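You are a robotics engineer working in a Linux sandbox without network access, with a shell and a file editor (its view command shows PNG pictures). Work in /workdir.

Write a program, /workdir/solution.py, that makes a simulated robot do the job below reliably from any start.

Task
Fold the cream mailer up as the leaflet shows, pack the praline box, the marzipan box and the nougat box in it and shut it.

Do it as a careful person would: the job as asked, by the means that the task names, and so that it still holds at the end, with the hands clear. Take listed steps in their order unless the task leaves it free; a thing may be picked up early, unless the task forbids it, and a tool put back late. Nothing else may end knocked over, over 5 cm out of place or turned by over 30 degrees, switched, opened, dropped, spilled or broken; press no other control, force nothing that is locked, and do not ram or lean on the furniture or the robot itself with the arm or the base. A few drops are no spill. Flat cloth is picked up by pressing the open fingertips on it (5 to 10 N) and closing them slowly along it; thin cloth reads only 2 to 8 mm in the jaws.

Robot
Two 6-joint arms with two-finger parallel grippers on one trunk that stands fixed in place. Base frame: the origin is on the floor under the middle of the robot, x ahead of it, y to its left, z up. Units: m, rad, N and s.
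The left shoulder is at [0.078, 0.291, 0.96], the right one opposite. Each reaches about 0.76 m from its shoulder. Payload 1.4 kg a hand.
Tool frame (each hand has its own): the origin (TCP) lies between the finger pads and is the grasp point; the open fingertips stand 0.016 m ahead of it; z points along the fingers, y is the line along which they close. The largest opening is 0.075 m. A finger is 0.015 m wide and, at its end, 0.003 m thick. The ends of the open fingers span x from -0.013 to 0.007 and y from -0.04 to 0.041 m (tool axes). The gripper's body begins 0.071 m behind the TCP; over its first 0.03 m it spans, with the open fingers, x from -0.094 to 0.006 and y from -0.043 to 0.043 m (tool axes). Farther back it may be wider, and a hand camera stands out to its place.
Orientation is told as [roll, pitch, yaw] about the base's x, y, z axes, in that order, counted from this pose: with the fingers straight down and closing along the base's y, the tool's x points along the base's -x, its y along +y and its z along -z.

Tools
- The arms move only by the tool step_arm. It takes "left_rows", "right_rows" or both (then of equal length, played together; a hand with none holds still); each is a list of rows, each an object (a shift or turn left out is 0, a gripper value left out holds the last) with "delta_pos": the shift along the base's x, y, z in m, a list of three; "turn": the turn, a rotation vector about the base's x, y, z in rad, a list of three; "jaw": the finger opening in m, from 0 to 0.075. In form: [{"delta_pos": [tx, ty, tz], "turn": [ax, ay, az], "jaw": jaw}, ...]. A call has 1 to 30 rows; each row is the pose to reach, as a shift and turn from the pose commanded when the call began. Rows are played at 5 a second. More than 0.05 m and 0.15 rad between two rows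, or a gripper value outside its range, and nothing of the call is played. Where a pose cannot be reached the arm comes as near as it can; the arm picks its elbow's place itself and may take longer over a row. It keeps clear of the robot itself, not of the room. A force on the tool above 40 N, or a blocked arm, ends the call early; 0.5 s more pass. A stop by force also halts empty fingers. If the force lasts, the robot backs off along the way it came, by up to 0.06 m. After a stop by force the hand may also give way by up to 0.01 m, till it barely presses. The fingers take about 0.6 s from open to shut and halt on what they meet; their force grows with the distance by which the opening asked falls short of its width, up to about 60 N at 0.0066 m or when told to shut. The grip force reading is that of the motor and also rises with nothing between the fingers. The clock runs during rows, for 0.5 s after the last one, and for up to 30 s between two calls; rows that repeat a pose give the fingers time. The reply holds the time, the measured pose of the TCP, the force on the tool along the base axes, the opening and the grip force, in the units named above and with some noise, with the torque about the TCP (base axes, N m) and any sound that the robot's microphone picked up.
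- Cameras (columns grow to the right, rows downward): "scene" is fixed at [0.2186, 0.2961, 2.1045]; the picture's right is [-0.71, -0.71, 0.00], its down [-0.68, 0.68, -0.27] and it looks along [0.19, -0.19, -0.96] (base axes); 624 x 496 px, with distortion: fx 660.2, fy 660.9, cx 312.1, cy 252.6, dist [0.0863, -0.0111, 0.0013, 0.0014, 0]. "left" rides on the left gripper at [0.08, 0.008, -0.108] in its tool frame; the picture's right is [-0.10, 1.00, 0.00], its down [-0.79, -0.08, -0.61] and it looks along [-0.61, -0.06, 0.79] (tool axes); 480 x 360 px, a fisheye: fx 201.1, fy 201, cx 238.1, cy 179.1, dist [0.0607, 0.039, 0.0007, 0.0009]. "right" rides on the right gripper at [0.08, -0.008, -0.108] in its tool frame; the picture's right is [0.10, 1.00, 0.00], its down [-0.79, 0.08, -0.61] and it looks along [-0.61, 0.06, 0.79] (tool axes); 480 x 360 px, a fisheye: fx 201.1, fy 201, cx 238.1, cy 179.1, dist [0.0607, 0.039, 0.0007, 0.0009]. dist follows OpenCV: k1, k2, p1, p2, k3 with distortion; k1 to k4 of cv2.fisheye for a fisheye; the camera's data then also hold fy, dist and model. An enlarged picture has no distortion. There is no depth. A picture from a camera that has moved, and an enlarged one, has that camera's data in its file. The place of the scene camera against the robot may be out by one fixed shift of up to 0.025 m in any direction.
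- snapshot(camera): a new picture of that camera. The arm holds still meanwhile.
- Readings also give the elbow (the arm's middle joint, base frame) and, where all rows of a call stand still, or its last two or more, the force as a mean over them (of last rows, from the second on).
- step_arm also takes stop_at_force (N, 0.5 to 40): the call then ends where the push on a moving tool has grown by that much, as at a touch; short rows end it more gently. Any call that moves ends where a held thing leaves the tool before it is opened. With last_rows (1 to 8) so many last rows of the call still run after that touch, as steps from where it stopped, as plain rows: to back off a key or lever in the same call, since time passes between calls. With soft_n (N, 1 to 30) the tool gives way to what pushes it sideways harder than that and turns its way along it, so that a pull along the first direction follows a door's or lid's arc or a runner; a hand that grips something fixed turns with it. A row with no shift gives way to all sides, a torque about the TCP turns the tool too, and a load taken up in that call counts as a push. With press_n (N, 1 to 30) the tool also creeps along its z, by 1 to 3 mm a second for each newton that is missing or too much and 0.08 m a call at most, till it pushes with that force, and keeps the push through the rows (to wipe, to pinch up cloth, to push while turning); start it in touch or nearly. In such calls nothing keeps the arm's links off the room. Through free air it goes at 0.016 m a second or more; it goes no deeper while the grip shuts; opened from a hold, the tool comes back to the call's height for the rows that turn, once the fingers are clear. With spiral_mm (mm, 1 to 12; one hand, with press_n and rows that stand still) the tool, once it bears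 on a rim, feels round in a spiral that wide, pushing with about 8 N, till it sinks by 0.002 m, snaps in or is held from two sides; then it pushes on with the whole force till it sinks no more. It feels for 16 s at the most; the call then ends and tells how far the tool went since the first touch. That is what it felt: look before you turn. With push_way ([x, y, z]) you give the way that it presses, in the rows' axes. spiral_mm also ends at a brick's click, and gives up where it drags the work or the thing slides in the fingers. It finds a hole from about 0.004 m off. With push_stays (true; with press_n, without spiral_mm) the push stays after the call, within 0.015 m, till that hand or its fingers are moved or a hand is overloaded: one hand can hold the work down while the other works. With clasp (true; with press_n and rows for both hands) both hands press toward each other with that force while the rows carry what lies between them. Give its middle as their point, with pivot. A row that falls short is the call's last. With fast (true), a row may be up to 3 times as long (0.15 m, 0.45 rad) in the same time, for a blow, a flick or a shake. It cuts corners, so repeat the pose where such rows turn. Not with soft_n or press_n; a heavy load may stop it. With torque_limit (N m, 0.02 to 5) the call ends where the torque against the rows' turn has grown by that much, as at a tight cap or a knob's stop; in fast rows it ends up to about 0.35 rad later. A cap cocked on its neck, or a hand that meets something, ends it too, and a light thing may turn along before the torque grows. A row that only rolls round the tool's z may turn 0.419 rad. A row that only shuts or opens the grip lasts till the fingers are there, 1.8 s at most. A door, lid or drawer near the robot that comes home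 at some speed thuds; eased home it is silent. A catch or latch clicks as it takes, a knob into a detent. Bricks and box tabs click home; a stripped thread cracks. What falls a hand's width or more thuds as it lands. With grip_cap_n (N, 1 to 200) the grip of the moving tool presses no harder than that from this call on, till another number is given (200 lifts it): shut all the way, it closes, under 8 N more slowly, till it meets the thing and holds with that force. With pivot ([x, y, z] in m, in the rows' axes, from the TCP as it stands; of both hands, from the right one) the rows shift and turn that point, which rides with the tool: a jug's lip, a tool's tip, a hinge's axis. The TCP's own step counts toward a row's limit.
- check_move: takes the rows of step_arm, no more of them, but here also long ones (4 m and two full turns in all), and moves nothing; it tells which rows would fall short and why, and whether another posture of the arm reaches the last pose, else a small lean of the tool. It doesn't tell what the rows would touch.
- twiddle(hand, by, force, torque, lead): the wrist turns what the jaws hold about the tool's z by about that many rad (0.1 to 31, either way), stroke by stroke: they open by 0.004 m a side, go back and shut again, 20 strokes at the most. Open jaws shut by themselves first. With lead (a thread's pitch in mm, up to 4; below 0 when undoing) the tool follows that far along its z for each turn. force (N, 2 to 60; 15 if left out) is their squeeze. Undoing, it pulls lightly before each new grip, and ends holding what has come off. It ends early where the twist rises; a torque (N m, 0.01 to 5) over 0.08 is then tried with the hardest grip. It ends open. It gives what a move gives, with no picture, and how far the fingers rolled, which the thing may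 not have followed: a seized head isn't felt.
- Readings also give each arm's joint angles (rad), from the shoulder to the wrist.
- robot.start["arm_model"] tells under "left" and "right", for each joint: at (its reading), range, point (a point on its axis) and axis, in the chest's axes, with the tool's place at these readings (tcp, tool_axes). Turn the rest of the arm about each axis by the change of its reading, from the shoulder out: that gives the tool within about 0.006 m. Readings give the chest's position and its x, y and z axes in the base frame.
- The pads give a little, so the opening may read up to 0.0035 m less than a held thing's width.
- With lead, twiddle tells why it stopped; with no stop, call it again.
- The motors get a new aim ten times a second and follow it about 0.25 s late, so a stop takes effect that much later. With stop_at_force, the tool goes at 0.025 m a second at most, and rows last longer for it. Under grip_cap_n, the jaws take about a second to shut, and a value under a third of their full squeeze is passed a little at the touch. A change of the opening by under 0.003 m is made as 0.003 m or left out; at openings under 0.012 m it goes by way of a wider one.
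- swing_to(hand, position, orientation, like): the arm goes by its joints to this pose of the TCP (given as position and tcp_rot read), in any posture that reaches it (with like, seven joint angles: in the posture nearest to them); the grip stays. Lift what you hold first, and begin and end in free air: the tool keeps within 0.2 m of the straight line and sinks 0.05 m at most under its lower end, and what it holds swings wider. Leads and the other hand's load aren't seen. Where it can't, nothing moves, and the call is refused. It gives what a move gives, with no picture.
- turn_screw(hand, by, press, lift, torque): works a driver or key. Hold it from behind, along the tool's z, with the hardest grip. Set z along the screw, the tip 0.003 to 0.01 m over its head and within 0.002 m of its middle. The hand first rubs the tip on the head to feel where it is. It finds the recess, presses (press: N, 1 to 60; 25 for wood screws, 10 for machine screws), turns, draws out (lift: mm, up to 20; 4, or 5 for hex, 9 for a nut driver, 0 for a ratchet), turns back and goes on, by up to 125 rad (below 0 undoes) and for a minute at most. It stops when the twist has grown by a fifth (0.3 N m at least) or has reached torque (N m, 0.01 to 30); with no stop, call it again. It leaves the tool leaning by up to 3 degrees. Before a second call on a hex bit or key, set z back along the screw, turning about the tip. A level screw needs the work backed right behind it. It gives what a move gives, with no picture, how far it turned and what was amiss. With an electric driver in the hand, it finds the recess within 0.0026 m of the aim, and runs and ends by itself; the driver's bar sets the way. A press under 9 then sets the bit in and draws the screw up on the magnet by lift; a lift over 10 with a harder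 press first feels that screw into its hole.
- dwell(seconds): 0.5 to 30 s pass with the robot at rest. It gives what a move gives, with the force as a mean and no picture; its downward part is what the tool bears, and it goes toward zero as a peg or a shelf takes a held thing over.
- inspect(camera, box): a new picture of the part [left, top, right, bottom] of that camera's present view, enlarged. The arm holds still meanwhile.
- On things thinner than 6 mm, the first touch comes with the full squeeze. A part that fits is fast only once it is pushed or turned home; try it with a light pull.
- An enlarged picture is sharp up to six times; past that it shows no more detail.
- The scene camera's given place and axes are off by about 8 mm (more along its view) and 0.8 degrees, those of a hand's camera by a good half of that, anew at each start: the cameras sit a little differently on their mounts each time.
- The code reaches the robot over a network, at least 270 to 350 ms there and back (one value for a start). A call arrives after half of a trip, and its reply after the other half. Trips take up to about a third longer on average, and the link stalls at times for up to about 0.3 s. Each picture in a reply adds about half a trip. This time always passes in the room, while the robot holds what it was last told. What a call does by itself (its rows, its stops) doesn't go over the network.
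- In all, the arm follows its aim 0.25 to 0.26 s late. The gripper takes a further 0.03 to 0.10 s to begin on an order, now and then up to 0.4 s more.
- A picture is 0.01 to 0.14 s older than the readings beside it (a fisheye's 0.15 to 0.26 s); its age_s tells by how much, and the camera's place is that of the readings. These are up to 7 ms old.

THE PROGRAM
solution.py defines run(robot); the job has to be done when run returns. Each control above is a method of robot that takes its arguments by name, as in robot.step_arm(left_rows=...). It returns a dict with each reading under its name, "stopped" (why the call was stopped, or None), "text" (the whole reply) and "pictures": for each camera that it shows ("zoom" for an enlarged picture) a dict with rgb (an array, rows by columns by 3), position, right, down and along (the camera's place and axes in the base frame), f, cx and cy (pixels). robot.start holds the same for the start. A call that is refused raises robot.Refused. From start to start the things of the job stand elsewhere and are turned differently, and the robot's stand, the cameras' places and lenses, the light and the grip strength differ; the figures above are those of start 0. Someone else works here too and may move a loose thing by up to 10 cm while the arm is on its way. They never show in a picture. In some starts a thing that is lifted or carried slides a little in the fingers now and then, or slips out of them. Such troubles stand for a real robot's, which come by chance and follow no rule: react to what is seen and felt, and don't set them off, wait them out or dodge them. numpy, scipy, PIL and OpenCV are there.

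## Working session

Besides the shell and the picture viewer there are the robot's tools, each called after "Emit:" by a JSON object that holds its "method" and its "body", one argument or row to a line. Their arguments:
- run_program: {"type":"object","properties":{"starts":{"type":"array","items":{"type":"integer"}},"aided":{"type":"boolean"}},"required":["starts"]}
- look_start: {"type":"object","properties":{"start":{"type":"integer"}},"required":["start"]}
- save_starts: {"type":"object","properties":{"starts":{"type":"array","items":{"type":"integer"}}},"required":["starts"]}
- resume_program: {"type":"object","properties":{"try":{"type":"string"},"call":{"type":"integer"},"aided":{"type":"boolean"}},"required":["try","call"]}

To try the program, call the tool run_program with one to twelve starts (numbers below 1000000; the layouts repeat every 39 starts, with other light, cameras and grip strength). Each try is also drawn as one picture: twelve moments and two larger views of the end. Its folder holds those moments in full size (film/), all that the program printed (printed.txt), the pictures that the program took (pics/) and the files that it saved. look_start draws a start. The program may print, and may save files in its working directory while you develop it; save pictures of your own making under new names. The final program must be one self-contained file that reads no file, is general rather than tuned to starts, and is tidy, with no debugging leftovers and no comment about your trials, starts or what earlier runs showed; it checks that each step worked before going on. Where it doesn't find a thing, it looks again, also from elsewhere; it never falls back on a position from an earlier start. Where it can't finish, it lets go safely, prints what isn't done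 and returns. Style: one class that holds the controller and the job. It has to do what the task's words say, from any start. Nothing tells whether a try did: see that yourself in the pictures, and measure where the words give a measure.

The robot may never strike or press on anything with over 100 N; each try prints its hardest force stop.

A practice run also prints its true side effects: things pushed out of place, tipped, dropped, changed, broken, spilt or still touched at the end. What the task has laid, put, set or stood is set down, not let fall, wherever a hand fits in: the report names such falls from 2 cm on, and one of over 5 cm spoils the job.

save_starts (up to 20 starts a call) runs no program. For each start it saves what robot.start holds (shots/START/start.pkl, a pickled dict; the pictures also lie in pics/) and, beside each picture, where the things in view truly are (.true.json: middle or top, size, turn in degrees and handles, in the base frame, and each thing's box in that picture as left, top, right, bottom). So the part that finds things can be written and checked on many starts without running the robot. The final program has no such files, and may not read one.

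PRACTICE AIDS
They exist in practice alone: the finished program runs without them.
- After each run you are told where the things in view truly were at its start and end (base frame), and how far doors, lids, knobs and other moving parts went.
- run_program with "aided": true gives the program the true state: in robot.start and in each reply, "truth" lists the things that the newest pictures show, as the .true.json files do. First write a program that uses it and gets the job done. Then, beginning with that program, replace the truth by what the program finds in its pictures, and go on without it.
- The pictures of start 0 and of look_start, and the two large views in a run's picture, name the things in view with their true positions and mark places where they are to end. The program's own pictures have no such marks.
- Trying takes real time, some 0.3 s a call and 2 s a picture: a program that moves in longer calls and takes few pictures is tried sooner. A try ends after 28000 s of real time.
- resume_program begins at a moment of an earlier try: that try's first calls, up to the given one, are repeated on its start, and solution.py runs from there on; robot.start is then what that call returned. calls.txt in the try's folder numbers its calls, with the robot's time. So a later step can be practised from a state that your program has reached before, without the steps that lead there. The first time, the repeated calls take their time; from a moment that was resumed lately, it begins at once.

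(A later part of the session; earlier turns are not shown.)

```bash
cd /workdir; sed -n '1,545p' dev/job.py
```

```text
"""Fold the mailer as its leaflet shows, pack the three treat boxes and shut it."""
import re
from collections import Counter
from contextlib import suppress
from functools import cache
from itertools import product, takewhile

import cv2
import numpy as np
from scipy.spatial import cKDTree
from scipy.spatial.transform import Rotation, Slerp

HANDS = ("left", "right")
TABLE = 0.72
UP = np.array([0.0, 0.0, 1.0])
TIP = np.array([0.0, 0.0, 0.016])
DOWNWARD = np.diag([-1.0, 1.0, -1.0])
JOINTS = [0, 1, 3, 4, 5, 6]
STIFFNESS = np.array([80.0, 80.0, 80.0, 12.0, 10.0, 10.0])
FRICTION_LAG = np.array([4.0, 13.0, 8.0, 10.0, 9.0, 7.0]) * 1e-3
UNSEEN_GIVE = np.array([0.0, 0.0, 0.0, 0.01, 0.01, 0.01])
STRAIGHT_ELBOW = 0.25
HALF_CARD = 0.0015
OTHER = {"left": "right", "right": "left"}
SIGN = {"left": -1, "right": 1}
SIDE = (" outer", " top", " inner")
EARS = (" front ear", " back ear")
OPEN = 0.03
FLOOR_SPOTS = sorted(product((0, -30, 30, -60, 60), (0, -22, 22, -34, -42)), key=lambda spot: np.hypot(*spot))
HOLD_WAYS = sorted(product((0, -30, 30, -60, 60, -90, 90, -120, 120), (0, 12, -12, 23, -23, 33, -33), (0, -10, -20, -30, 10)),
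                   key=lambda way: np.hypot(*way[1:]))
# Rolling a side up: its three creases' angles, the finger's distance down the inner wall, the hand's lean.
SIDE_ROLL = ((14, 3, 3, 47, 55), (40, 8, 8, 46, 50), (65, 8, 8, 44, 44), (90, 12, 8, 42, 35), (90, 44, 13, 42, 24),
             (90, 74, 14, 42, 12), (90, 86, 30, 42, 6), (90, 90, 50, 43, 2), (90, 88, 72, 45, 0))
RESTING = (-1.25, 1.8)
ELASTIC = 11.0
KEPT = 0.6
SLIP = 0.45
YIELD = 18.0
EAR_PEAK = 156.0
WING_UP = 92.0
TIPPED = 12.0
PAST_UPRIGHT = 98.0
LIFTED = 56.0
TOP_SPOTS = [(81, -8), (78, 16), (83, -22), (80, 24), (77, -14)]
DRAG_GRIP = 10.0
SWAY = 99.0
# Leading the back wall over: its angle, and those of the lid, the wing and the ears that the table bends.
BACK_COURSE = ((35, 0, 25, 0), (70, 0, 5, 0), (100, 0, 0, 0), (134, -34, -8, 0), (162, -62, -15, -75))
# The lid's flaps: the least angle at which each goes into the box, and how far it is swung over.
FLAPS = {"tuck": (52, 124), "left wing": (83, 165), "right wing": (83, 165)}
PUSH_SPOTS = {"front ear": (126, -87), "back ear": (126, 87), "back": (75, 90), "wing": (123, 170), "tuck": (-25, 265)}
MOST_TRIES = 6
ROOMY = 12.0
HOOK = 32.0
TUCKED = 115.0
SETTLE = 28
CAUGHT = 66.0
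TREATS = {"praline box": (0.020, 0.037, 0.0095), "marzipan box": (0.020, 0.038, 0.0085), "nougat box": (0.019, 0.036, 0.0085)}
SLOT = {"praline box": -46, "marzipan box": 46, "nougat box": 0}
# Green and blue against red, on a log scale and against the card's.
TINTS = {"praline box": (-0.35, -0.87), "marzipan box": (-0.47, -1.65), "nougat box": (0.13, -0.3), "card": (0, 0), "shade": (-0.1, -0.3)}
GENTLE = 10.0
BOARD = 0.01
# Ways to look at something: distance, lean back, lean outward, turn about the fingers.
PARKS = [(0.26, 12, 38), (0.28, 0, 32), (0.28, 26, 44)]
SURVEY_WAYS = [(0.24, 0, 10, 0), (0.17, 8, 8, 0), (0.13, 15, 20, 70), (0.13, 25, -10, -35), (0.14, 15, 45, 0)]
LOOKOUTS = [(0.25, 0.52, 0), (0.32, 0.2, 0), (0.4, 0.1, 14)]
VIAS = [(0, 0.1, 0.24), (-0.06, 0.2, 0.2), (-0.08, 0.1, 0.3)]
SEARCH_SPOTS = [(0.47, -0.22), (0.36, -0.24), (0.58, -0.2), (0.45, -0.05), (0.47, -0.36), (0.42, 0.12)]

g=lambda v:','.join(f'{x:.0f}' for x in v)


def turn(vector):
    return cv2.Rodrigues(np.asarray(vector, float))[0]


def linked(axes, points, angles, parents):
    """Rotations and shifts of links that each turn about a line on their parent; the first has none."""
    skew = axes[:, [[0, 2, 1], [2, 0, 0], [1, 0, 0]]] * [[0, -1, 1], [1, 0, -1], [-1, 1, 0]]
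    change = np.sin(angles)[:, None, None] * skew + (1 - np.cos(angles))[:, None, None] * (skew @ skew)
    poses = np.zeros((len(axes), 4, 4))
    poses[:, :3] = np.concatenate([change, -change @ points[..., None]], 2)
    poses += np.eye(4)
    for k in range(1, len(poses)):
        poses[k] = poses[parents[k]] @ poses[k]
    return poses[:, :3, :3], poses[:, :3, 3]


def turn_of(matrix):
    return Rotation.from_matrix(matrix).as_rotvec()


def unit(vector):
    return vector / np.linalg.norm(vector, axis=-1, keepdims=True)


def wrapped(angle):
    return (angle + np.pi) % (2 * np.pi) - np.pi


def sind(angle):
    return np.sin(np.radians(angle))


def cosd(angle):
    return np.cos(np.radians(angle))


def make_panels():
    """The blank in mm, u to the right and v toward the lid: parent, hinge point, hinge axis, outline."""
    def whole(half):
        return half + [(-u, v) for u, v in half[::-1]]

    notch = [(11 * cosd(a), -117.8 + 11 * sind(a)) for a in (0, 30, 60)]
    tuck = [(73.5, 221.2), (73.5, 258.4), (71.8, 266.6), (67, 273.9), (59.6, 278.8), (51.3, 280.4)]
    ear = [(85, 57.8), (133.1, 57.8), (137.2, 62), (137.2, 100), (111.7, 114.3), (85, 115.6)]
    outer = [(88.3, 54.3), (95, 56), (153, 56), (153, -56), (95, -56), (88.3, -54.3)]
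    top = [(151.3, 52), (158.1, 52), (158.1, -52), (151.3, -52)]
    inner = [(158.1, 51.6), (221.7, 48.6), (221.7, -48.6), (158.1, -51.6)]
    wing = [(77, 120.6), (85.7, 121.8), (95, 125.2), (105.2, 131.6), (115.6, 141.5), (125, 153),
            (132.9, 165.3), (132.9, 197.3), (77, 217.3)]
    panels = {
        "floor": (None, (0, 0), (1, 0), whole([(88.3, -54), (88.3, 54)])),
        "front": ("floor", (0, -54), (-1, 0), whole([(86.7, -54), (86.7, -117.8)] + notch)),
        "back": ("floor", (0, 54), (1, 0), whole([(86.7, 54), (86.7, 118)])),
        "lid": ("back", (0, 117.4), (1, 0), whole([(78.7, 117.4), (78.7, 222.8)])),
        "tuck": ("lid", (0, 221.2), (1, 0), whole(tuck)),
    }
    for s, side in ((1, "right"), (-1, "left")):
        for name, parent, hinge, outline, flip in (
                ("front ear", "front", 85, ear, -1), ("back ear", "back", 85, ear, 1),
                ("outer", "floor", 88.3, outer, 1), ("top", side + " outer", 151.3, top, 1),
                ("inner", side + " top", 158.1, inner, 1), ("wing", "lid", 77, wing, 1)):
            panels[side + " " + name] = (parent, (s * hinge, 0), (0, -s), [(s * u, flip * v) for u, v in outline])
    return panels


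def outer_edge(name):
    """The way out from a panel's crease, how far its outer edge lies that way, and the crease's point behind its middle."""
    _, hinge, axis, outline = PANELS[name]
    out = np.array([-axis[1], axis[0], 0.0])
    far = (np.array(outline) - hinge) @ out[:2]
    return out, far.max(), np.r_[np.array(outline)[far == far.max()].mean(0), 0] - far.max() * out


def raster(outlines, holes=()):
    mask = np.zeros((960, 1040), np.uint8)
    for value, shapes in ((1, outlines), (0, holes)):
        for shape in shapes:
            cv2.fillPoly(mask, [np.int32((np.array(shape) + [260, 160]) * 32)], value, shift=4)
    return mask


def look_up(table, uv, *index):
    row = np.minimum(np.maximum(uv[..., 1] * 2000 + 320.5, 0), 959).astype(int)
    col = np.minimum(np.maximum(uv[..., 0] * 2000 + 520.5, 0), 1039).astype(int)
    return table[index + (row, col)]


def covered(mask, uv, *index):
    return look_up(mask, uv, *index) > 0


def make_hand():
    """Points on the shut hand in its own axes, and the side to which each moves as the fingers open."""
    points = []
    for z in (16, 11, 5, -1, -8, -15, -23, -32, -42, -53):
        back = np.interp(z, (-54, -49, -40, -21, 16), (-96, -75, -57, -39, -7))
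        thick = np.interp(z, (-64, -40, -11, 16), (24, 18.6, 6.6, 2))
        points += [(x, s * y, z, s) for x in np.linspace(back, 6.5, 3 + int(-back / 11)) for s in (1, -1) for y in (0, thick)]
    points += [(x, y, z, 0) for x in np.linspace(-96, 6, 8) for y in np.linspace(-46, 46, 7) for z in (-60, -72, -85)
               if z != -72 or abs(y) == 46 or x in (-96, 6)]
    points += [(-44 + 29 * cosd(a), 29 * sind(a), z, 0) for a in range(0, 360, 45) for z in range(-100, -170, -16)]
    points += [(x, 0, -125, 0) for x in range(-10, 70, 12)]
    points += [(85 + x, y, -115 + z, 0) for x, y, z in product((-18, 0, 18), (-22, 0, 22), (-18, 0, 18))]
    points = np.array(points)
    return points[:, :3] / 1000, np.outer(points[:, 3], (0, 0.5, 0))


def make_edges():
    """Points along the cut edges and the creases: panel, whether on a crease, place, direction along and out of the panel."""
    found = []
    for k, outline in [(k, PANELS[name][3]) for k, name in enumerate(NAMES)] + [(0, slot) for slot in SLOTS]:
        corners = np.array(outline, float) / 1000
        for a, b in zip(corners, np.roll(corners, -1, 0)):
            along, count = unit(b - a), round(np.linalg.norm(b - a) / 0.0035)
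            for i in range(count):
                point = a + (b - a) * (i + 0.5) / count
                for out in (along[::-1] * (1, -1), along[::-1] * (-1, 1)):
                    crease = k > 0 and abs((point - HINGES[k, :2]) @ out) < 1e-6 and out @ outer_edge(NAMES[k])[0][:2] < -0.99
                    if crease or covered(BLANK, point - 0.0012 * out) and not covered(BLANK, point + 0.0009 * out):
                        found.append((k, crease, *point, 0, *along, 0, *out, 0))
    found = np.array(found)
    return found[:, 0].astype(int), found[:, 1] > 0, found[:, 2:5], found[:, 5:8], found[:, 8:]


PANELS = make_panels()
NAMES = list(PANELS)
SLOTS = [[(a * u, b * v) for u, v in ((80.6, 17), (85.6, 17), (85.6, 40.2), (80.6, 40.2))]
         for a in (1, -1) for b in (1, -1)]
HINGES = np.array([np.r_[PANELS[name][1], 0] / 1000 for name in NAMES])
AXES = np.array([np.r_[PANELS[name][2], 0.0] for name in NAMES])
SPRING = np.array([2.4e-3 * np.ptp(np.array(PANELS[name][3]) @ PANELS[name][2]) for name in NAMES])
MASKS = np.array([raster([PANELS[name][3]]) for name in NAMES])
BLANK = raster([PANELS[name][3] for name in NAMES], SLOTS)
GAPS = np.array([np.uint8(np.minimum(cv2.distanceTransform(1 - mask, cv2.DIST_L2, 5), 255)) for mask in MASKS])
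HAND, HAND_SIDE = make_hand()
BALL = unit(np.array([p for p in np.ndindex(3, 3, 3) if p.count(1) in (0, 2)]) - 1.0)
FROM_TIP = np.r_[(TIP[2] - HAND[:, 2]) * 1000, np.full(8 * len(BALL), 1e3), np.full(2 * len(BALL), -1)]
PLATFORM = (np.array([-0.1, 0.0, 0.5]), 0.0, np.array([0.262, 0.6, 0.367]))
EDGE_PANEL, EDGE_CREASE, EDGE_POINT, EDGE_ALONG, EDGE_OUT = make_edges()
PARENTS = np.array([0] + [NAMES.index(PANELS[name][0]) for name in NAMES[1:]])

# What is estimated: each arm's errors (joint offsets, shift and tilt of its base, twist of its camera,
# and the small turn and shift that differ from pose to pose), the mailer's place and each crease's angle.
ARM = {"left": slice(0, 21), "right": slice(21, 42)}
ARM_SPREAD = np.array([0.012, 0.02, 0.02, 0.05, 0.02, 0.06] + [0.007] * 3 + [0.012] * 3 + [0.004] * 3
                      + [0.003] * 3 + [0.001] * 3)
PLACE = slice(42, 45)
FOLD = slice(45, 45 + len(NAMES))
CARRIES = np.eye(len(NAMES), dtype=bool)
for child in range(len(NAMES) - 1, 0, -1):
    CARRIES[PARENTS[child]] |= CARRIES[child]


def project(view, points):
    local = (points - view["place"]) @ view["axes"]
    x, y, z = np.moveaxis(local, -1, 0)
    k = view.get("dist")
    if view.get("model") == "fisheye":
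        r = np.hypot(x, y) + 1e-12
        t = np.arctan2(r, z)
        gain = t * (1 + k[0] * t ** 2 + k[1] * t ** 4 + k[2] * t ** 6 + k[3] * t ** 8) / r
        x, y = x * gain, y * gain
    else:
        x, y = x / np.maximum(z, 1e-3), y / np.maximum(z, 1e-3)
        if k is not None:
            r2 = np.minimum(x * x + y * y, 2.0)
            gain = 1 + k[0] * r2 + k[1] * r2 ** 2 + k[4] * r2 ** 3
            x, y = (x * gain + 2 * k[2] * x * y + k[3] * (r2 + 2 * x * x),
                    y * gain + k[2] * (r2 + 2 * y * y) + 2 * k[3] * x * y)
    return np.stack([view["f"] * x + view["cx"], view.get("fy", view["f"]) * y + view["cy"]], -1)


def sample(image, pixels):
    grid = np.ascontiguousarray(pixels, np.float32).reshape(len(pixels), -1, 2)
    values = cv2.remap(image, grid, None, cv2.INTER_LINEAR, borderMode=cv2.BORDER_REPLICATE)
    return values.reshape(pixels.shape[:-1] + image.shape[2:])


class Setback(Exception):
    """A step cannot go on as planned."""


class MailerJob:
    def __init__(self, robot):
        self.robot = robot
        self.reading = robot.start
        self.state = np.zeros(FOLD.stop)
        self.cov = np.diag(np.r_[ARM_SPREAD, ARM_SPREAD, 1.0, 1.0, 1.0, np.full(len(NAMES), 1e-4)] ** 2)
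        self.chain, self.mount, self.lens = {}, {}, {}
        self.sent, self.last, self.jaw, self.trim = {}, {}, {}, {}
        self.blocks = {"platform": PLATFORM}
        self.rests = dict.fromkeys(NAMES, 0.0)
        self.held, self.carried = {}, None
        self.table_edge = 0.31
        self.wood = {}
        self.latched, self.packed, self.clicks = set(), set(), 0
        self.tries, self.stumbles, self.stood, self.daring = Counter(), 0, 0.0, 0.0
        self.seen = np.zeros(len(NAMES))
        self.lag = {hand: np.array([FRICTION_LAG, FRICTION_LAG]) for hand in HANDS}
        for hand in HANDS:
            self.learn_arm(hand)
            self.resync(hand)

    # ---- the arms ----

    def learn_arm(self, hand):
        start = self.robot.start
        model, picture = start["arm_model"][hand], start["pictures"][hand]
        chest = np.array(start["chest position"])
        self.chain[hand] = dict(
            at=np.array(model["at"])[JOINTS], limits=np.array(model["range"])[JOINTS],
            points=np.array(model["point"])[JOINTS] + chest, axes=unit(np.array(model["axis"])[JOINTS]),
            tcp=np.array(model["tcp"]) + chest, tool=turn(turn_of(np.array(model["tool_axes"]).T)),
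            rest=np.array([0.6 if hand == "left" else -0.6, 0.5, 1.2, 0.8, 1.57, 0.0]))
        self.chain[hand]["limits"][2, 0] = STRAIGHT_ELBOW
        place, axes = self.read_pose(hand)
        camera = np.c_[picture["right"], picture["down"], picture["along"]]
        self.mount[hand] = self.lens[hand] = (axes.T @ (picture["position"] - place), turn(turn_of(axes.T @ camera)))

    def read_pose(self, hand):
        axes = Rotation.from_euler("xyz", self.reading[hand + "_tcp_rot"]).as_matrix() @ DOWNWARD
        return np.array(self.reading[hand + "_position"]), axes

    def read_joints(self, hand):
        guess = np.array(self.reading[hand + "_joint angles"])[JOINTS]
        return self.inverse(hand, *self.read_pose(hand), guess)[0]

    def forward(self, hand, q):
        chain = self.chain[hand]
        rots, shifts = linked(chain["axes"], chain["points"], q - chain["at"], range(-1, 5))
        points, axes = ((rots @ chain[key][..., None])[..., 0] for key in ("points", "axes"))
        return rots[-1] @ chain["tcp"] + shifts[-1], rots[-1] @ chain["tool"], points + shifts, axes

    def inverse(self, hand, place, axes, q):
        limits = self.chain[hand]["limits"]
        for _ in range(40):
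            here, rot, points, hinges = self.forward(hand, q)
            error = np.concatenate([place - here, 0.2 * cv2.Rodrigues(axes @ rot.T)[0].ravel()])
            if np.abs(error).max() < 1e-5:
                break
            jac = np.concatenate([np.cross(hinges, here - points), 0.2 * hinges], 1).T
            step = jac.T @ np.linalg.solve(jac @ jac.T + 1e-5 * np.eye(6), error)
            q = np.clip(q + step * min(1, 0.4 / np.abs(step).max()), limits[:, 0] - 0.1, limits[:, 1] + 0.1)
        return q, np.linalg.norm(error)

    def sag(self, hand, q):
        """How far the wrist hangs under the hand's weight without its motors telling."""
        place, axes, points, hinges = self.forward(hand, q)
        return UNSEEN_GIVE * (np.cross(hinges, place + axes @ (-0.03, 0, -0.12) - points) @ (-11 * UP))

    def true_pose(self, hand, q, state=None):
        errors = (self.state if state is None else state)[ARM[hand]]
        place, axes = self.forward(hand, q + errors[:6] + self.sag(hand, q))[:2]
        base, tilt = self.chain[hand]["points"][0], turn(errors[9:12])
        tip = base + tilt @ (place + axes @ TIP - base) + errors[6:9] + errors[18:]
        axes = turn(errors[15:18]) @ tilt @ axes
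        return tip - axes @ TIP, axes

    def joints_for(self, hand, place, axes, guess):
        """The readings at which the tool truly has this pose, and whether the arm gets there."""
        errors, limits = self.state[ARM[hand]], self.chain[hand]["limits"]
        base, tilt = self.chain[hand]["points"][0], turn(errors[9:12])
        tip = base + tilt.T @ (place + axes @ TIP - errors[6:9] - errors[18:] - base)
        axes = tilt.T @ turn(-errors[15:18]) @ axes
        q, miss = self.inverse(hand, tip - axes @ TIP, axes, guess + errors[:6])
        q = q - errors[:6] - self.sag(hand, q)
        return q, miss < 1e-3 and (q > limits[:, 0] + 0.02).all() and (q < limits[:, 1] - 0.02).all()

    def pose(self, hand):
        return self.true_pose(hand, self.read_joints(hand))

    def resync(self, hand):
        self.last[hand] = dict(q=self.read_joints(hand), jaw=self.reading[hand + "_width"], at=TIP, load=np.zeros(6),
                               way=np.zeros(6))
        self.jaw[hand], self.trim[hand] = self.last[hand]["jaw"], np.zeros(6)

    def anchor(self, hand):
        """Command the pose that is read, so that it is known what the next rows count from."""
        reading, pose = self.reading, self.read_pose(hand)
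        with suppress(self.robot.Refused):
            self.reading = self.robot.swing_to(hand=hand, position=reading[hand + "_position"], orientation=reading[hand + "_tcp_rot"],
                                               like=reading[hand + "_joint angles"])
        self.sent[hand], self.jaw[hand] = pose, -1.0

    def plan(self, hand, aims, pace):
        """Rows of joint readings that lead through the aims: straight lines, or by the joints for a swing."""
        rows = [self.last[hand]]
        for aim in aims:
            old = rows[-1]
            place, axes = self.true_pose(hand, old["q"])
            at, load, jaw = aim.get("at", TIP), aim.get("load", np.zeros(6)), aim.get("jaw", old["jaw"])
            start = place + axes @ at
            end, twist = aim.get("point", start), turn_of(aim.get("axes", axes) @ axes.T)
            step = aim.get("pace", pace) / 1000
            count = max(np.linalg.norm(end - start) / step, np.linalg.norm(twist) / min(0.11, 0.03 + 4 * step),
                        np.linalg.norm((load - old["load"])[:3]) / 3, aim.get("rows", 1))
            if aim.get("swing"):
                goal = self.reach(hand, end - aim["axes"] @ at, aim["axes"], self.chain[hand]["rest"])
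                count = max(count, np.abs(goal - old["q"]) @ (14, 14, 10, 5, 5, 3) / 1.5, np.abs(goal - old["q"]).max() * 10)
            count = int(np.ceil(count - 1e-6))
            parts = np.arange(1, count + 1) / count
            if aim is aims[-1] and np.linalg.norm(end - start) / count > 0.007:
                parts = np.r_[parts[:-1], 1 - 0.4 / count, 1 - 0.12 / count, 1]
            for part in parts:
                if aim.get("swing"):
                    q = old["q"] + part * (goal - old["q"])
                else:
                    rot = turn(twist * part) @ axes
                    q = self.reach(hand, start + (end - start) * part - rot @ at, rot, rows[-1]["q"])
                rows.append(dict(q=q, at=at, load=old["load"] + (load - old["load"]) * part, folds=aim.get("folds", {}),
                                 jaw=old["jaw"] + (jaw - old["jaw"]) * part if aim.get("ease") else jaw,
                                 way=np.clip(rows[-1]["way"] + (q - rows[-1]["q"]) / 0.0015, -1, 1)))
        return rows

    def reach(self, hand, place, axes, guess):
        q, possible = self.joints_for(hand, place, axes, guess)
        if not possible:
            raise Setback(f"the {hand} hand cannot reach {np.round(place, 3)} {np.round(q, 2)}")
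        return q

    def leverage(self, hand, row):
        """How the row's tool point shifts and turns with each joint."""
        place, axes, points, hinges = self.forward(hand, row["q"])
        return np.c_[np.cross(hinges, place + axes @ row["at"] - points), hinges]

    def command(self, hand, row):
        """The pose to ask for so that the soft joints come to the row's readings and push with its load."""
        lag = row["way"] * np.where(row["way"] > 0, *self.lag[hand])
        give = self.leverage(hand, row) @ row["load"] / STIFFNESS
        q = row["q"] + give / max(1, np.abs(give).max() / 0.15) + lag + self.trim[hand]
        limits = self.chain[hand]["limits"]
        return self.forward(hand, np.clip(q, limits[:, 0] + 0.01, limits[:, 1] - 0.01))[:2]

    def force(self, hand):
        """The force that the tool exerts, from how far the joints stay behind their command."""
        row, q = self.last[hand], self.read_joints(hand)
        behind = self.inverse(hand, *self.sent[hand], q)[0] - q - row["way"] * np.where(row["way"] > 0, *self.lag[hand])
        weight = 1 / FRICTION_LAG
        return np.linalg.lstsq(self.leverage(hand, dict(row, q=q))[:, :3] * (weight / STIFFNESS)[:, None], behind * weight)[0]

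    def move(self, ways, pace=30, trimmed=False, cap=200):
        """Play each hand's aims; pace is the longest step of a row in mm, cap the hardest grip in N."""
        plans = {hand: self.plan(hand, aims, pace) for hand, aims in ways.items()}
        length = max(map(len, plans.values()))
        for hand, rows in plans.items():
            rows += rows[-1:] * (length + 1 - len(rows))
            self.trim[hand] = self.trim[hand] * trimmed
        orders = [{hand: (*self.command(hand, rows[i]), rows[i]) for hand, rows in plans.items()} for i in range(1, length + 1)]
        self.stumbles = 0
        while orders:
            orders = self.play(orders, cap)

    def travel(self, ways):
        """Move through free air, and learn from where the joints come to rest how much they stick."""
        before = {hand: self.last[hand]["q"] for hand in ways}
        self.move(ways)
        for hand in ways:
            row = self.last[hand]
            short = (row["q"] - self.read_joints(hand)) * row["way"]
            for j in np.flatnonzero(((row["q"] - before[hand]) * row["way"] > 0.04) & (np.abs(row["way"]) == 1)):
                shares = (0.4, 0.2) if row["way"][j] > 0 else (0.2, 0.4)
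                self.lag[hand][:, j] = np.clip(self.lag[hand][:, j] + np.multiply(shares, np.clip(short[j], -0.01, 0.01)), 0, 0.03)

    def correct(self, hand, firm=None):
        """Trim the commands by what the joints fall short, except along a firm contact. Gives the miss in mm."""
        row = self.last[hand]
        short, lever = row["q"] - self.read_joints(hand), self.leverage(hand, row)[:, :3]
        if firm is not None:
            torque = lever @ firm
            short -= torque / STIFFNESS * (torque @ short) / (torque @ (torque / STIFFNESS))
        self.trim[hand] = np.clip(self.trim[hand] + short, -3 / STIFFNESS - 0.01, 3 / STIFFNESS + 0.01)
        return np.linalg.norm(short @ lever) * 1000

    def steer(self, hand, aims, chunk=3, pace=8, within=2.0, tries=3, trimmed=False, cap=200):
        """Lead one hand through the aims in short stretches, correcting it by its readings."""
        for first in range(0, len(aims), chunk):
            stretch = aims[first:first + chunk]
            partner = {OTHER[hand]: [aim["partner"] for aim in stretch]} if "partner" in stretch[0] else {}
            self.move({hand: stretch} | partner, pace, trimmed or first > 0, cap)
            miss = self.correct(hand, stretch[-1].get("firm"))
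        for _ in range(tries):
            if miss < within:
                break
            self.move({hand: [dict(aims[-1], swing=False, rows=1)]}, pace, True, cap)
            miss = self.correct(hand, aims[-1].get("firm"))

    def cut_up(self, orders):
        """Steps through the ordered poses that are short enough for a row, each with the number of orders done by then."""
        poses = self.sent
        for done, order in enumerate(orders):
            gaps = {hand: (place - poses[hand][0], turn_of(axes @ poses[hand][1].T)) for hand, (place, axes, _) in order.items()}
            parts = 1 + int(max(max(np.linalg.norm(shift) / 0.046, np.linalg.norm(twist) / 0.14) for shift, twist in gaps.values()))
            for part in np.arange(1, parts + 1) / parts:
                yield done + int(part), {hand: (poses[hand][0] + part * shift, turn(part * twist) @ poses[hand][1], order[hand][2])
                                         for hand, (shift, twist) in gaps.items()}
            poses = order

    def play(self, orders, cap):
        """Make one call of the orders, and give those that are left."""
        steps, calls = list(self.cut_up(orders[:30]))[:30], {}
        for hand in orders[0]:
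            (origin, basis), calls[hand + "_rows"] = self.sent[hand], []
            for place, axes, row in (step[hand] for _, step in steps):
                order = dict(delta_pos=(place - origin).tolist(), turn=turn_of(axes @ basis.T).tolist())
                if abs(row["jaw"] - self.jaw[hand]) >= 0.003:
                    order["jaw"] = self.jaw[hand] = float(row["jaw"])
                calls[hand + "_rows"].append(order)
                self.sent[hand], self.last[hand] = (place, axes), dict(row, folds={})
                self.set_folds(row.get("folds", {}))
        self.reading = self.robot.step_arm(**calls, grip_cap_n=GENTLE if self.carried else cap)
        self.clicks += self.reading["text"].count("click")
        stop = self.reading["stopped"]
        halted = [hand for hand in HANDS if stop or f"{hand} hand out of reach" in self.reading["text"]]
        if not halted:
            return orders[steps[-1][0]:]
        idle, row = {hand: (*self.sent[hand], self.last[hand]) for hand in HANDS}, self.harmless(stop or "")
        for hand in halted:
            self.anchor(hand)
        self.stumbles += 1
        if row and self.stumbles < 4:
            print('   stumble', stop[:70])
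            return [idle | order for order in orders[min(max(1, steps[min(row, len(steps)) - 1][0]), len(orders) - 1):]]
        for hand in halted:
            self.resync(hand)
        raise Setback(stop or f"the {halted[0]} hand fell short")

    def harmless(self, stop):
        """The row at which a call stopped, if only card slid out of idle fingers or a hand met what it was to press on."""
        row, hand, why = (re.findall(r"row (\d+) \((\w+) hand\): the (held|arm)", stop) or [(0, "left", "")])[0]
        if why == "held":
            return int(row) * (hand not in self.held and not self.carried)
        return int(row) * (self.last[hand]["load"][2] < -5)

    # ---- the mailer's own frame: mm, u to its right, v toward its lid, heights above the table ----

    def fold(self, name):
        return float(np.degrees(self.state[FOLD][NAMES.index(name)]))

    def set_folds(self, folds):
        for name, angle in folds.items():
            self.state[FOLD][NAMES.index(name)] = np.radians(angle)

    def basis(self):
        return turn(UP * self.state[PLACE][2])

    def world(self, point):
        return np.r_[self.state[PLACE][:2], TABLE] + self.basis() @ point / 1000

    def local(self, point):
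        return (point - np.r_[self.state[PLACE][:2], TABLE]) @ self.basis() * 1000

    @staticmethod
    def attitude(heading=0.0, lean_u=0.0, lean_v=0.0):
        """Fingers down with the camera in front, turned by the heading, then the wrist leant toward u and v."""
        down = np.array([[0.0, -1.0, 0.0], [-1.0, 0.0, 0.0], [0.0, 0.0, -1.0]])
        return turn(np.radians([-lean_v, lean_u, 0])) @ turn(UP * np.radians(heading)) @ down

    def aim(self, point, axes=None, jaw=None, force=(0, 0, 0), torque=(0, 0, 0), at=(0, 0, 16), **more):
        """A waypoint: the tool's point `at` is to be at this point and exert this force and torque."""
        basis = self.basis()
        more.update(point=self.world(point), at=np.array(at) / 1000, load=np.r_[basis @ force, basis @ torque])
        if axes is not None:
            more["axes"] = basis @ axes
        if "firm" in more:
            more["firm"] = basis @ more["firm"]
        if jaw is not None:
            more["jaw"] = jaw / 1000
        return more

    # ---- seeing ----
```

```bash
cd /workdir; sed -n '948,1435p' dev/job.py
```

```text
        return best

    # ---- keeping clear ----

    def scene(self, folds, place=None, tip=("front", 0.0)):
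        """The panels' frames with these crease angles, at this place, with the floor tipped up about a crease."""
        state = self.state.copy()
        state[PLACE] = state[PLACE] if place is None else place
        for name, angle in folds.items():
            state[FOLD][NAMES.index(name)] = np.radians(angle)
        (rots, shifts), k = self.frames(state), NAMES.index(tip[0])
        hinge, rot = rots[0] @ HINGES[k] + shifts[0], turn(-np.radians(tip[1]) * rots[0] @ AXES[k])
        return rot @ rots, hinge + (shifts - hinge) @ rot.T

    def body(self, hand, q, jaw):
        """Points on the hand and the forearm, and round the wrist those that only the other arm has to keep off."""
        place, axes = self.true_pose(hand, q)
        joints = self.forward(hand, q)[2]
        centres = np.r_[np.linspace(joints[2], joints[3], 6), joints[4:]]
        return np.r_[place + (HAND + jaw * HAND_SIDE) @ axes.T, (centres[:, None] + 0.042 * BALL).reshape(-1, 3),
                     joints[4] + 0.058 * BALL.repeat(2, 0)]

    def obstacle(self, hand):
        return cKDTree(self.body(hand, self.last[hand]["q"], self.last[hand]["jaw"]))

    def room(self, points, scene, touch, other, least=-np.inf):
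        """The least spare distance in mm, up to a roomy one. touch tells, by panel, how much of the fingers may meet it."""
        (rots, shifts), reach = scene, FROM_TIP[:len(points)]
        spare = min(ROOMY, (points[reach >= touch.get("table", 0), 2].min() - TABLE) * 1000 - 4)
        if other is not None and spare >= least:
            spare = min(spare, other.query(points[::2], eps=0.1, distance_upper_bound=(22 + ROOMY) / 1000)[0].min() * 1000 - 22)
        if spare < least:
            return spare
        heights = points @ rots[:, :, 2].T - (shifts * rots[:, :, 2]).sum(1)
        near, panel = np.nonzero((np.abs(heights) < (5 + ROOMY) / 1000) & (reach[:, None] >= [touch.get(name, 0) for name in NAMES]))
        local = np.einsum("ni,nij->nj", points[near] - shifts[panel], rots[panel])
        spare = np.hypot(look_up(GAPS, local, panel) / 2, local[:, 2] * 1000).min(initial=spare + 5) - 5
        low, high = points.min(0) - 0.025, points.max(0) + 0.025
        for name, (centre, yaw, half) in self.blocks.items():
            extent = np.abs(frame := turn(UP * yaw)) @ half
            if (centre + extent > low).all() and (centre - extent < high).all():
                beyond = np.abs(frame.T @ (points[reach >= touch.get(name, 0)] - centre).T) - half[:, None]
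                spare = min(spare, beyond.max(0).min() * 1000 - (3 if name in TREATS else 8))
        return spare

    def slack(self, hand, q):
        """How far the joints are from their stops, on a scale like that of the room."""
        limits = self.chain[hand]["limits"]
        stops = np.minimum(q - limits[:, 0], limits[:, 1] - q) - (0.1, 0.1, 0.2, 0.08, 0.15, 0.08)
        return min(70 * stops.min(), self.own_room(hand, q))

    def own_room(self, hand, q):
        """The spare distance in mm between the hand and its own upper arm."""
        if q[2] < 2.1:
            return ROOMY
        place, axes, joints, _ = self.forward(hand, q)
        upper = np.r_[np.linspace(joints[0] - 0.05 * UP, joints[1], 5), np.linspace(joints[1], joints[2], 10)]
        return cKDTree(upper).query(place + HAND[::3] @ axes.T)[0].min() * 1000 - 54

    def rehearse(self, hand, aims, other=None, least=0.0):
        """The spare room at each aim, up to the first that cannot be taken, and the arm's points there."""
        q, spares, bodies, least, before = self.chain[hand]["rest"], [], [], max(least, 0) - self.daring, None
        for aim in aims:
            place = aim["point"] - aim["axes"] @ aim["at"]
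            glove = place + (HAND + aim["jaw"] * HAND_SIDE) @ aim["axes"].T
            if aim["axes"][2, 2] > 0.35 or self.room(glove, aim["scene"], aim.get("touch", {}), other, least) < least:
                break
            q, possible = self.joints_for(hand, place, aim["axes"], q)
            if not possible or self.slack(hand, q) < -self.daring:
                break
            points = self.body(hand, q, aim["jaw"])
            steps = [points]
            if aim["scene"] is before:
                steps += list(np.linspace(bodies[-1], points, 2 + int(np.abs(points - bodies[-1]).max() / 0.011))[1:-1])
            spare, before = min(self.room(step, aim["scene"], aim.get("touch", {}), other) for step in steps), aim["scene"]
            if spare < -self.daring:
                break
            spares.append(min(spare, self.slack(hand, q)))
            bodies.append(points)
        return spares, bodies

    def insist(self, plan, *given):
        """Make a plan that was found possible before, with a little less room to spare if need be."""
        try:
            return plan(*given)
        except Setback:
            self.daring = 4.0
            return plan(*given)
        finally:
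            self.daring = 0.0

    def go_to(self, hand, aim):
        """Bring the hand to the aim through free air, by the shortest way that is clear."""
        def detours(axes):
            return [np.zeros(3), 0.06 * UP, -0.06 * axes[:, 2], 0.13 * UP, 0.08 * UP - 0.09 * axes[:, 2]]

        place, axes = self.true_pose(hand, self.last[hand]["q"])
        scene, other, best = self.scene({}), self.obstacle(OTHER[hand]), (np.inf, [dict(aim, swing=True)])
        middle = (place + aim["point"]) / 2
        vias = [None] + [np.array([middle[0] + x, middle[1] - SIGN[hand] * y, TABLE + z]) for x, y, z in VIAS]
        for via, (rise, fall) in product(vias, sorted(product(detours(axes), detours(aim["axes"])), key=np.linalg.norm)):
            if best[0] < 3 or via is not None and np.linalg.norm([rise, fall]) > 0.1:
                continue
            way = [dict(point=place + axes @ TIP + rise)] * bool(rise.any())
            way += [] if via is None else [dict(point=via, axes=self.leant(hand, via), swing=True)]
            way += [dict(aim, point=aim["point"] + fall, swing=True)] + [aim] * bool(fall.any())
            try:
                rows = self.plan(hand, way, 30)
            except Setback:
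                continue
            joints, cost = np.concatenate([np.linspace(a["q"], b["q"], 3)[1:] for a, b in zip(rows, rows[1:])]), 0.01 * len(rows)
            for i, q in enumerate(joints):
                wanted = min(1.5 * i, 1.5 * (len(joints) - 1 - i), 9)
                room = self.room(self.body(hand, q, rows[1 + i // 2]["jaw"]), scene, aim.get("touch", {}) if wanted < 9 else {}, other)
                cost += max(0, wanted - min(room, self.own_room(hand, q)))
                if cost > best[0]:
                    break
            else:
                best = (cost, way)
        if best[0] > 40: print('  tight way', hand, round(best[0], 0))
        self.travel({hand: best[1]})

    def get_to(self, hand, aim):
        """Go to the aim if there is one; gives whether the hand has come there."""
        try:
            if aim:
                self.go_to(hand, aim)
        except Setback:
            return False
        return bool(aim)

    def vantage(self, hand, target, far, ahead, aside, spin=0):
        """An aim from which the open hand looks at the target from so far off, back and outward by about these angles, or None."""
        across, scene = unit(np.cross(target - self.chain[hand]["points"][0], UP)), self.scene({})
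        for lean, squint in sorted(product((0, 8, -8, 16, -16, 24, -24, 32, 40), (0, 12, 24, 34)), key=lambda way: np.hypot(way[0], way[1] / 2)):
            line, axes = (turn(across * np.radians(lean)) @ turn(np.radians([SIGN[hand] * angle, -ahead, 0]))
                          @ turn(UP * np.radians(SIGN[hand] * spin)) @ DOWNWARD for angle in (aside, max(aside - squint, 0)))
            aim = dict(point=target - far * line[:, 2], axes=axes, at=TIP, jaw=0.075, scene=scene)
            if aim["point"][2] > TABLE + 0.08 and sum(self.rehearse(hand, [aim], self.obstacle(OTHER[hand]))[0]) > 8:
                return aim
        return None

    def park(self, hand, first=0):
        """Stand off to the hand's own side, with the camera on the mailer."""
        rots, shifts = self.scene({})
        middle = ((rots[EDGE_PANEL] @ EDGE_POINT[..., None])[..., 0] + shifts[EDGE_PANEL]).mean(0)
        for way in (PARKS * 2)[first:]:
            if self.get_to(hand, self.vantage(hand, middle, *way)):
                return
        raise Setback(f"the {hand} hand finds no place to look from")

    # ---- keeping track of things ----

    def survey(self):
        """Find the blank, learn each arm's errors from pictures of it, and find what stands round it."""
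        for hand in HANDS:
            self.anchor(hand)
        self.travel({hand: [self.lookout(0.3, -0.4 * SIGN[hand], 0)] for hand in HANDS})
        for hand in HANDS:
            self.calibrate(hand)
        self.take_bearings(self.snap("left"))
        views = []
        for spot in ((0.31, 0.3, -4), (0.4, 0.17, 35)):
            self.travel({"left": [self.lookout(*spot)]})
            views.append(self.snap("left"))
        self.table_edge = self.find_table_edge(views)
        leaflet = self.find_leaflet(views[-1])
        if leaflet:
            self.blocks["leaflet"] = leaflet
        self.park("left")
        for name in TREATS:
            if name not in self.blocks:
                self.find_treat(name)
        frame = turn(UP * self.blocks["marzipan box"][1])
        spots = np.array([self.blocks[name][0] for name in TREATS]) @ frame
        self.blocks["board"] = (frame @ np.r_[(spots.min(0) + spots.max(0))[:2] / 2, TABLE + BOARD / 2], self.blocks["marzipan box"][1],
                                np.r_[np.ptp(spots, axis=0)[:2] / 2 + (0.043, 0.07), BOARD / 2])

    @staticmethod
    def lookout(x, y, lean):
        return dict(point=np.array([x, y, TABLE + 0.25]), axes=turn(np.radians([0, -lean, 0])) @ DOWNWARD, jaw=0.075, swing=True)

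    def overview(self):
        """Roughly where the flat blank lies, by the scene camera or else by the left hand's."""
        found = []
        for spot in [None] + LOOKOUTS:
            if spot:
                self.travel({"left": [self.lookout(*spot)], "right": [self.lookout(0.3, -0.4, 0)]})
            found += [self.search_blank(self.snap(camera)) for camera in (("scene", "left") if spot else ("scene",))]
            score, place = max(found, key=lambda result: result[0])
            print('blank', round(score, 2), g(place * [1000, 1000, 57.3]), end=' ')
            if score > 0.3 - 0.03 * len(found):
                return place
        raise Setback("the mailer is nowhere to be seen")

    def calibrate(self, hand):
        """Picture the flat blank from several postures of the arm, until it has lain still meanwhile and the pictures fit."""
        for _ in range(4):
            self.state[PLACE] = before = self.overview()
            views = []
            for way in SURVEY_WAYS:
                if self.get_to(hand, self.vantage(hand, self.world(np.array([0, 50, 0])) - (0.02, 0.04 * SIGN[hand], 0), *way)):
                    views.append(self.snap(hand))
            self.park(hand)
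            views.insert(0, self.snap(hand))
            if self.apart(before, self.overview()) < 0.02:
                print(hand, len(views), 'seat', round(self.seat_camera(hand, views), 2), end=' ')
                self.loosen(50, 20)
                for _ in range(2):
                    views = [view for view in views if not self.take_bearings(view)]
                print()
                if len(views) < 3:
                    return
        raise Setback(f"the {hand} hand's pictures do not fit the blank")

    def take_bearings(self, view):
        """Refine the estimate on a picture of the flat blank, however far off the arm's errors still put it."""
        view["place"], view["axes"] = self.camera_pose(view, self.state)
        (score, place), before, start = self.search_blank(view, self.state[PLACE]), (self.state.copy(), self.cov.copy()), self.state.copy()
        if score > 0.1:
            start[PLACE] = place
        fit = self.track([view], (16, 10, 6, 4, 2.5, 2), start)
        print(f'{score:.2f}/{fit:.2f}', end=' ')
        if fit < 0.5:
            self.state, self.cov = before
        return fit >= 0.5

    @staticmethod
    def apart(first, second):
        """How far two places of the mailer put its parts from each other."""
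        return np.linalg.norm(np.r_[first[:2] - second[:2], 0.12 * wrapped(first[2] - second[2])])

    def locate(self, views, thorough=False, least=0.3):
        """Find the mailer's place and creases in these pictures, whether or not the last step came off. Gives the fit."""
        expected, found = (self.state.copy(), self.cov.copy()), []
        free = self.free()
        change = (self.state[FOLD] - self.seen) * free
        doubt = np.maximum(np.abs(change) / 2.5, np.radians(np.where(free, 5, 2.5)) * (np.abs(self.state[FOLD]) > 0.1))
        doubt = np.sqrt(np.maximum(doubt ** 2 - np.diag(self.cov)[FOLD], 0)) * [name not in self.latched for name in NAMES]
        chained = np.abs(change[PARENTS]).max() > 0.45
        for shift, yaw, share in ((6, 3, 1.0), (36, 10, 0.8)):
            for undone in (0, 0.5, 1) if chained else (0,):
                self.state, self.cov = expected[0].copy(), expected[1].copy()
                self.state[FOLD] -= undone * change
                self.loosen(shift, yaw, np.degrees(doubt))
                fit = self.track(views, start=self.search(views))
                found.append((share * self.support(views, self.state).sum() - 8 * (undone > 0), fit, self.state, self.cov))
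            _, fit, self.state, self.cov = max(found, key=lambda result: result[0])
            if fit > 0.55:
                break
        if fit < least:
            self.state, self.cov = expected
            return fit
        if thorough:
            self.sweep(views)
        for top, inner in [(side + " top", side + " inner") for side in HANDS if side + " top" not in self.latched]:
            curl = self.fold(top) + self.fold(inner)
            self.set_folds({top: 0.4 * curl, inner: 0.6 * curl})
        self.seen = self.state[FOLD].copy()
        self.rests.update({name: self.fold(name) for name, led in zip(NAMES, self.led()) if not led})
        rots, shifts = self.scene({})
        for hand, (name, _) in self.held.items():
            (place, axes), k = self.true_pose(hand, self.last[hand]["q"]), NAMES.index(name)
            self.held[hand] = name, ((place + axes @ TIP - shifts[k]) @ rots[k], rots[k].T @ axes)
        return fit

    def led(self):
        """Which creases lie between the floor and a pinched panel."""
        return CARRIES[:, [NAMES.index(name) for name, _ in self.held.values()]].any(1)

    def free(self):
        return np.array([name not in self.latched for name in NAMES]) & ~self.led()

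    def glance(self, hand):
        """Check on the mailer from where the hand is."""
        expected = self.state[PLACE].copy()
        if self.locate([self.snap(hand)]) < 0.2 or self.apart(expected, self.state[PLACE]) > 0.025:
            raise Setback("the mailer is not where it was")

    def look(self):
        """Stand off with the free hands and see how the mailer is, from elsewhere if need be."""
        free = sorted(set(HANDS) - set(self.held), key=lambda hand: self.pose(hand)[0][2])
        for first, least in enumerate((0.5, 0.45, 0.4)):
            for hand in free:
                self.park(hand, first)
            if self.locate([self.snap(hand) for hand in free], True, least) >= least:
                return
            self.loosen(20, 8, [10 * (name not in self.latched and abs(self.fold(name)) > 6) for name in NAMES])
        raise Setback("the mailer cannot be made out")

    def spot_treat(self, view, name):
        """Note where this picture shows a treat's box, if it does."""
        score, centre, yaw = self.search_treat(view, name, TABLE + 0.022)
        old = self.blocks.get(name)
        moved = old is not None and np.linalg.norm((centre - old[0])[:2]) > 0.02
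        height = TABLE + TREATS[name][2] + BOARD * (not moved) if moved or old is None else old[0][2]
        clear, centre, yaw = self.fit_treat([view], name, np.r_[centre[:2], height], yaw)
        print(f'{name[:3]} {score:.2f}/{clear:.2f}', end=' ')
        if score > 0.45 and clear > 0.3:
            self.blocks[name] = (centre, yaw, np.array(TREATS[name]))
            return True
        return False

    def find_treat(self, name):
        """Look for a treat's box where it was seen last, then all over the table; the other loose ones are noted too."""
        spots = [self.blocks[name][0][:2]] if name in self.blocks else []
        for x, y in spots + SEARCH_SPOTS:
            if self.get_to("right", self.vantage("right", np.array([x, y, TABLE]), 0.23, 12, 0)):
                view = self.snap("right")
                seen = [other for other in reversed(TREATS) if other not in self.packed and self.spot_treat(view, other)]
                if name in seen:
                    return
        raise Setback(f"the {name} is nowhere to be seen")

    # ---- ways of handling the card ----

    def course(self, *stops, step=8):
        """Crease angles in small steps from the present ones through the stops."""
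        path = [{name: self.fold(name) for stop in stops for name in stop}]
        for stop in stops:
            start = path[-1]
            count = 1 + int(max(abs(angle - start[name]) for name, angle in stop.items()) / step)
            path += [{name: angle + (stop.get(name, angle) - angle) * (i + 1) / count for name, angle in start.items()}
                     for i in range(count)]
        return path

    def at_rest(self, path):
        """Where the creases spring back to after this course."""
        rests = {name: self.rests[name] for name in path[0]}
        for folds in path:
            for name, angle in folds.items():
                way = np.sign(angle - rests[name])
                if abs(angle - rests[name]) > ELASTIC:
                    rests[name] = way * max(way * rests[name], min(way * KEPT * (angle - way * ELASTIC), way * angle - ELASTIC))
        return rests

    def effort(self, name, aim, folds, rests, press):
        """The force and torque at a pinch that hold the creases bent and press the floor on the table."""
        (rots, shifts), point, rows, wanted = aim["scene"], aim["point"], [], []
        for k in np.flatnonzero(CARRIES[1:, NAMES.index(name)]) + 1:
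            hinge, axis = rots[k] @ HINGES[k] + shifts[k], rots[k] @ AXES[k]
            rows.append(np.r_[np.cross(axis, point - hinge), axis] / 0.01)
            bent = folds.get(NAMES[k], self.fold(NAMES[k])) - rests.get(NAMES[k], self.rests[NAMES[k]])
            wanted.append(SPRING[k] * np.radians(np.clip(bent, -YIELD, YIELD)) / 0.01)
        on_floor = np.block([[rots[0].T, np.zeros((3, 3))], [np.cross(rots[0].T, point - shifts[0]), rots[0].T]])
        spread = np.array([2, 2, 2, 0.25, 0.5, 0.15])
        rows = np.r_[rows, on_floor / spread[:, None], np.eye(6)[3:] / 0.4]
        return np.linalg.lstsq(rows, np.r_[wanted, 0, 0, -press / spread[2], np.zeros(6)])[0]

    @staticmethod
    def grasp(spot, into, side):
        """A pinch on the flat blank: the fingertips' spot and the tool's axes."""
        across = side * np.cross(UP, into)
        return np.array(spot), np.c_[across, np.cross(into, across), into]

    def pinches(self, name):
        """Ways to pinch a panel."""
        if name == "lid":
            for s, angle, v, side in product((1, -1), (0, 6, 12, 24, 36), (0.161, 0.169, 0.177), (1, -1)):
                yield self.grasp((s * 0.068, v, 0), (-s * cosd(angle), -sind(angle), 0), side)
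            return
        _, hinge, axis, outline = PANELS[name]
        outline, mask = np.array(outline) / 1000, MASKS[NAMES.index(name)]
        centre, out = (outline.min(0) + outline.max(0)) / 2, np.array([-axis[1], axis[0]])
        for angle in np.arange(-105, 106, 7.5):
            into = -turn(UP * np.radians(angle)) @ np.r_[out, 0]
            across = np.cross(UP, into)
            for share in (0, -0.14, 0.14, -0.28, 0.28):
                line = centre + across[:2] * share * np.ptp(outline @ across[:2]) - np.outer(np.arange(120) / 1000, into[:2])
                spot = line[np.argmin(covered(mask, line))] + 0.021 * into[:2]
                if covered(mask, spot + 0.008 * BALL[:, :2]).all() and (spot - np.array(hinge) / 1000) @ out > 0.018:
                    yield from (self.grasp(np.r_[spot, 0], into, side) for side in (1, -1))

    @staticmethod
    def on_panel(name, grasp, scene, jaw=0.0, back=0.0, **more):
        """An aim that rides with a panel, `back` behind the grasp along the fingers."""
        (spot, grip), rot, shift = grasp, scene[0][NAMES.index(name)], scene[1][NAMES.index(name)]
        return dict(point=rot @ (spot - back * grip[:, 2]) + shift, axes=rot @ grip, at=TIP, jaw=jaw, scene=scene,
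                    touch=dict.fromkeys([name] + [side + " wing" for side in HANDS if name == "lid"], 72), **more)

    def find_hold(self, hand, bodies, scenes, spots):
        """Aims for pressing the card down with the shut fingers, clear of the other arm's way."""
        other, best = cKDTree(np.concatenate(bodies + [self.obstacle(OTHER[hand]).data])), (-np.inf, None)
        for spot in spots:
            touch = {name: 14 for name, mask in zip(NAMES, MASKS) if covered(mask, np.array(spot) / 1000 + 0.02 * BALL[:, :2]).any()}
            touch["table"] = 14
            point = self.world(np.r_[spot, 4.0])
            away = (point - self.chain[hand]["points"][0])[:2]
            for way in HOLD_WAYS:
                cost = np.linalg.norm(np.subtract(spot, spots[0])) / 8 + max(0, np.hypot(*way[1:]) - 12) / 2.5
                axes = self.basis() @ self.attitude(*way)
                if 12 - cost <= best[0] or np.linalg.norm(away - 0.2 * axes[:2, 2]) > 0.52:
                    continue
                aim = dict(point=point, axes=axes, at=TIP, jaw=0.0, touch=touch)
                aims = [dict(aim, scene=scene) for scene in scenes[::-1]] + [dict(aim, point=point + h * UP, scene=scenes[0]) for h in (0.02, 0.05)]
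                spares = self.rehearse(hand, aims, other, best[0] + cost)[0]
                if len(spares) == len(aims) and min(spares) - cost > best[0]:
                    best = (min(spares) - cost, aim)
        if best[1] is None:
            raise Setback(f"the {hand} hand finds no spot to hold the mailer down")
        return best[1]

    def press(self, hand, aim, force):
        self.go_to(hand, dict(aim, point=aim["point"] + 0.05 * UP))
        self.move({hand: self.landing(aim, force)}, 15)

    @staticmethod
    def landing(aim, force):
        """Aims that set the fingertips down first and only then bear on them."""
        on = dict(aim, point=aim["point"] - 0.003 * UP, load=np.zeros(6))
        return [dict(on, point=aim["point"] + 0.01 * UP), dict(on, pace=4), dict(on, rows=2), dict(aim, load=np.r_[-force * UP, 0, 0, 0], rows=2)]

    def let_go(self, *hands):
        """Take pressing fingers off the card."""
        tips = {hand: place + axes @ TIP for hand in hands for place, axes in [self.pose(hand)]}
        self.move({hand: [dict(point=tip + 0.004 * UP), dict(point=tip + 0.05 * UP)] for hand, tip in tips.items()}, 15)

    def plan_grip(self, hand, name, start, scenes, bodies):
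        """The roomiest pinch on this panel that the hand can keep through the scenes, clear of the other arm's way."""
        other, best = cKDTree(np.concatenate(bodies + [np.zeros((1, 3))])), (0.0, None)
        for grasp in self.pinches(name):
            spares, bodies = self.rehearse(hand, [self.on_panel(name, grasp, scene, 0.003) for scene in scenes], other)
            come = len(spares) == len(scenes) and self.bodies(hand, [self.on_panel(name, grasp, start, OPEN, back) for back in (0, 0.022, self.clear_of(name))])
            if come:
                best = max(best, (min(come[0], *spares) + 300 * min(0.065, other.query(bodies[0])[0].min()), grasp), key=lambda way: way[0])
        if best[1] is None:
            raise Setback(f"the {hand} hand cannot take the {name}")
        return best[1]

    @staticmethod
    def clear_of(name):
        """How far behind a pinch the fingers are clear of the card."""
        return 0.085 if name == "lid" else 0.045

    def pinch(self, hand, name, grasp):
        self.go_to(hand, self.on_panel(name, grasp, self.scene({}), OPEN, self.clear_of(name)))
        self.glance(hand)
        scene = self.scene({})
        self.steer(hand, [self.on_panel(name, grasp, scene, OPEN, back) for back in (self.clear_of(name), 0)], pace=12)
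        self.held[hand] = name, grasp
        self.move({hand: [self.on_panel(name, grasp, scene, 0.008, rows=3, ease=True), self.on_panel(name, grasp, scene, rows=5)]}, trimmed=True)
        self.check_pinch(hand)

    def gripping(self, hand):
        return self.reading[hand + "_width"] > 0.001

    def check_pinch(self, hand):
        if not self.gripping(hand):
            raise Setback(f"the {hand} hand does not have the {self.held[hand][0]}")

    def holding(self, hand, scene, press=0.0, **more):
        return self.on_panel(*self.held[hand], scene, load=np.r_[-press * UP, 0, 0, 0], **more)

    def lead(self, hand, path, press=0.0, stay=0, heave=lambda folds: 0.0):
        """Lead the creases by the pinched panel along the course, as far as the hand reaches, and stay for so many seconds.

        press is the force on the floor, heave gives a downward force that the creases take on top of their own."""
        (name, grasp), aims = self.held[hand], []
        for count, folds in enumerate(path, 1):
            aim = self.on_panel(name, grasp, self.scene(folds), folds=folds)
            aims.append(dict(aim, load=self.effort(name, aim, folds, self.at_rest(path[:count]), press) - heave(folds) * np.r_[UP, 0, 0, 0]))
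        aims[1:] = takewhile(lambda aim: self.joints_for(hand, aim["point"] - aim["axes"] @ TIP, aim["axes"], self.last[hand]["q"])[1], aims[1:])
        self.move({hand: aims + [dict(aims[-1], rows=2 + 5 * stay)]}, 10)
        self.rests.update(self.at_rest(path[:len(aims)]))
        self.check_pinch(hand)

    def sprung(self):
        """Where the creases that a hand holds would rest without it."""
        return {name: self.rests[name] for name, led in zip(NAMES, self.led()) if led}

    def relax(self, hand):
        self.lead(hand, self.course(self.sprung()))

    def tow(self, hand, goal):
        """Draw the mailer over the table by the pinched panel."""
        places = self.route(goal)
        aims = [self.on_panel(*self.held[hand], self.scene({}, place), load=self.last[hand]["load"]) for place in places]
        self.move({hand: aims + [dict(aims[-1], rows=2)]}, 15)
        self.state[PLACE] = places[-1]
        self.check_pinch(hand)

    def release(self, hand):
        (name, grasp), scene = self.held.pop(hand), self.scene({})
        self.move({hand: [self.on_panel(name, grasp, scene, OPEN, rows=4), self.on_panel(name, grasp, scene, OPEN, self.clear_of(name))]}, 12)

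    # ---- moving the mailer ----

    def leeway(self, places):
```

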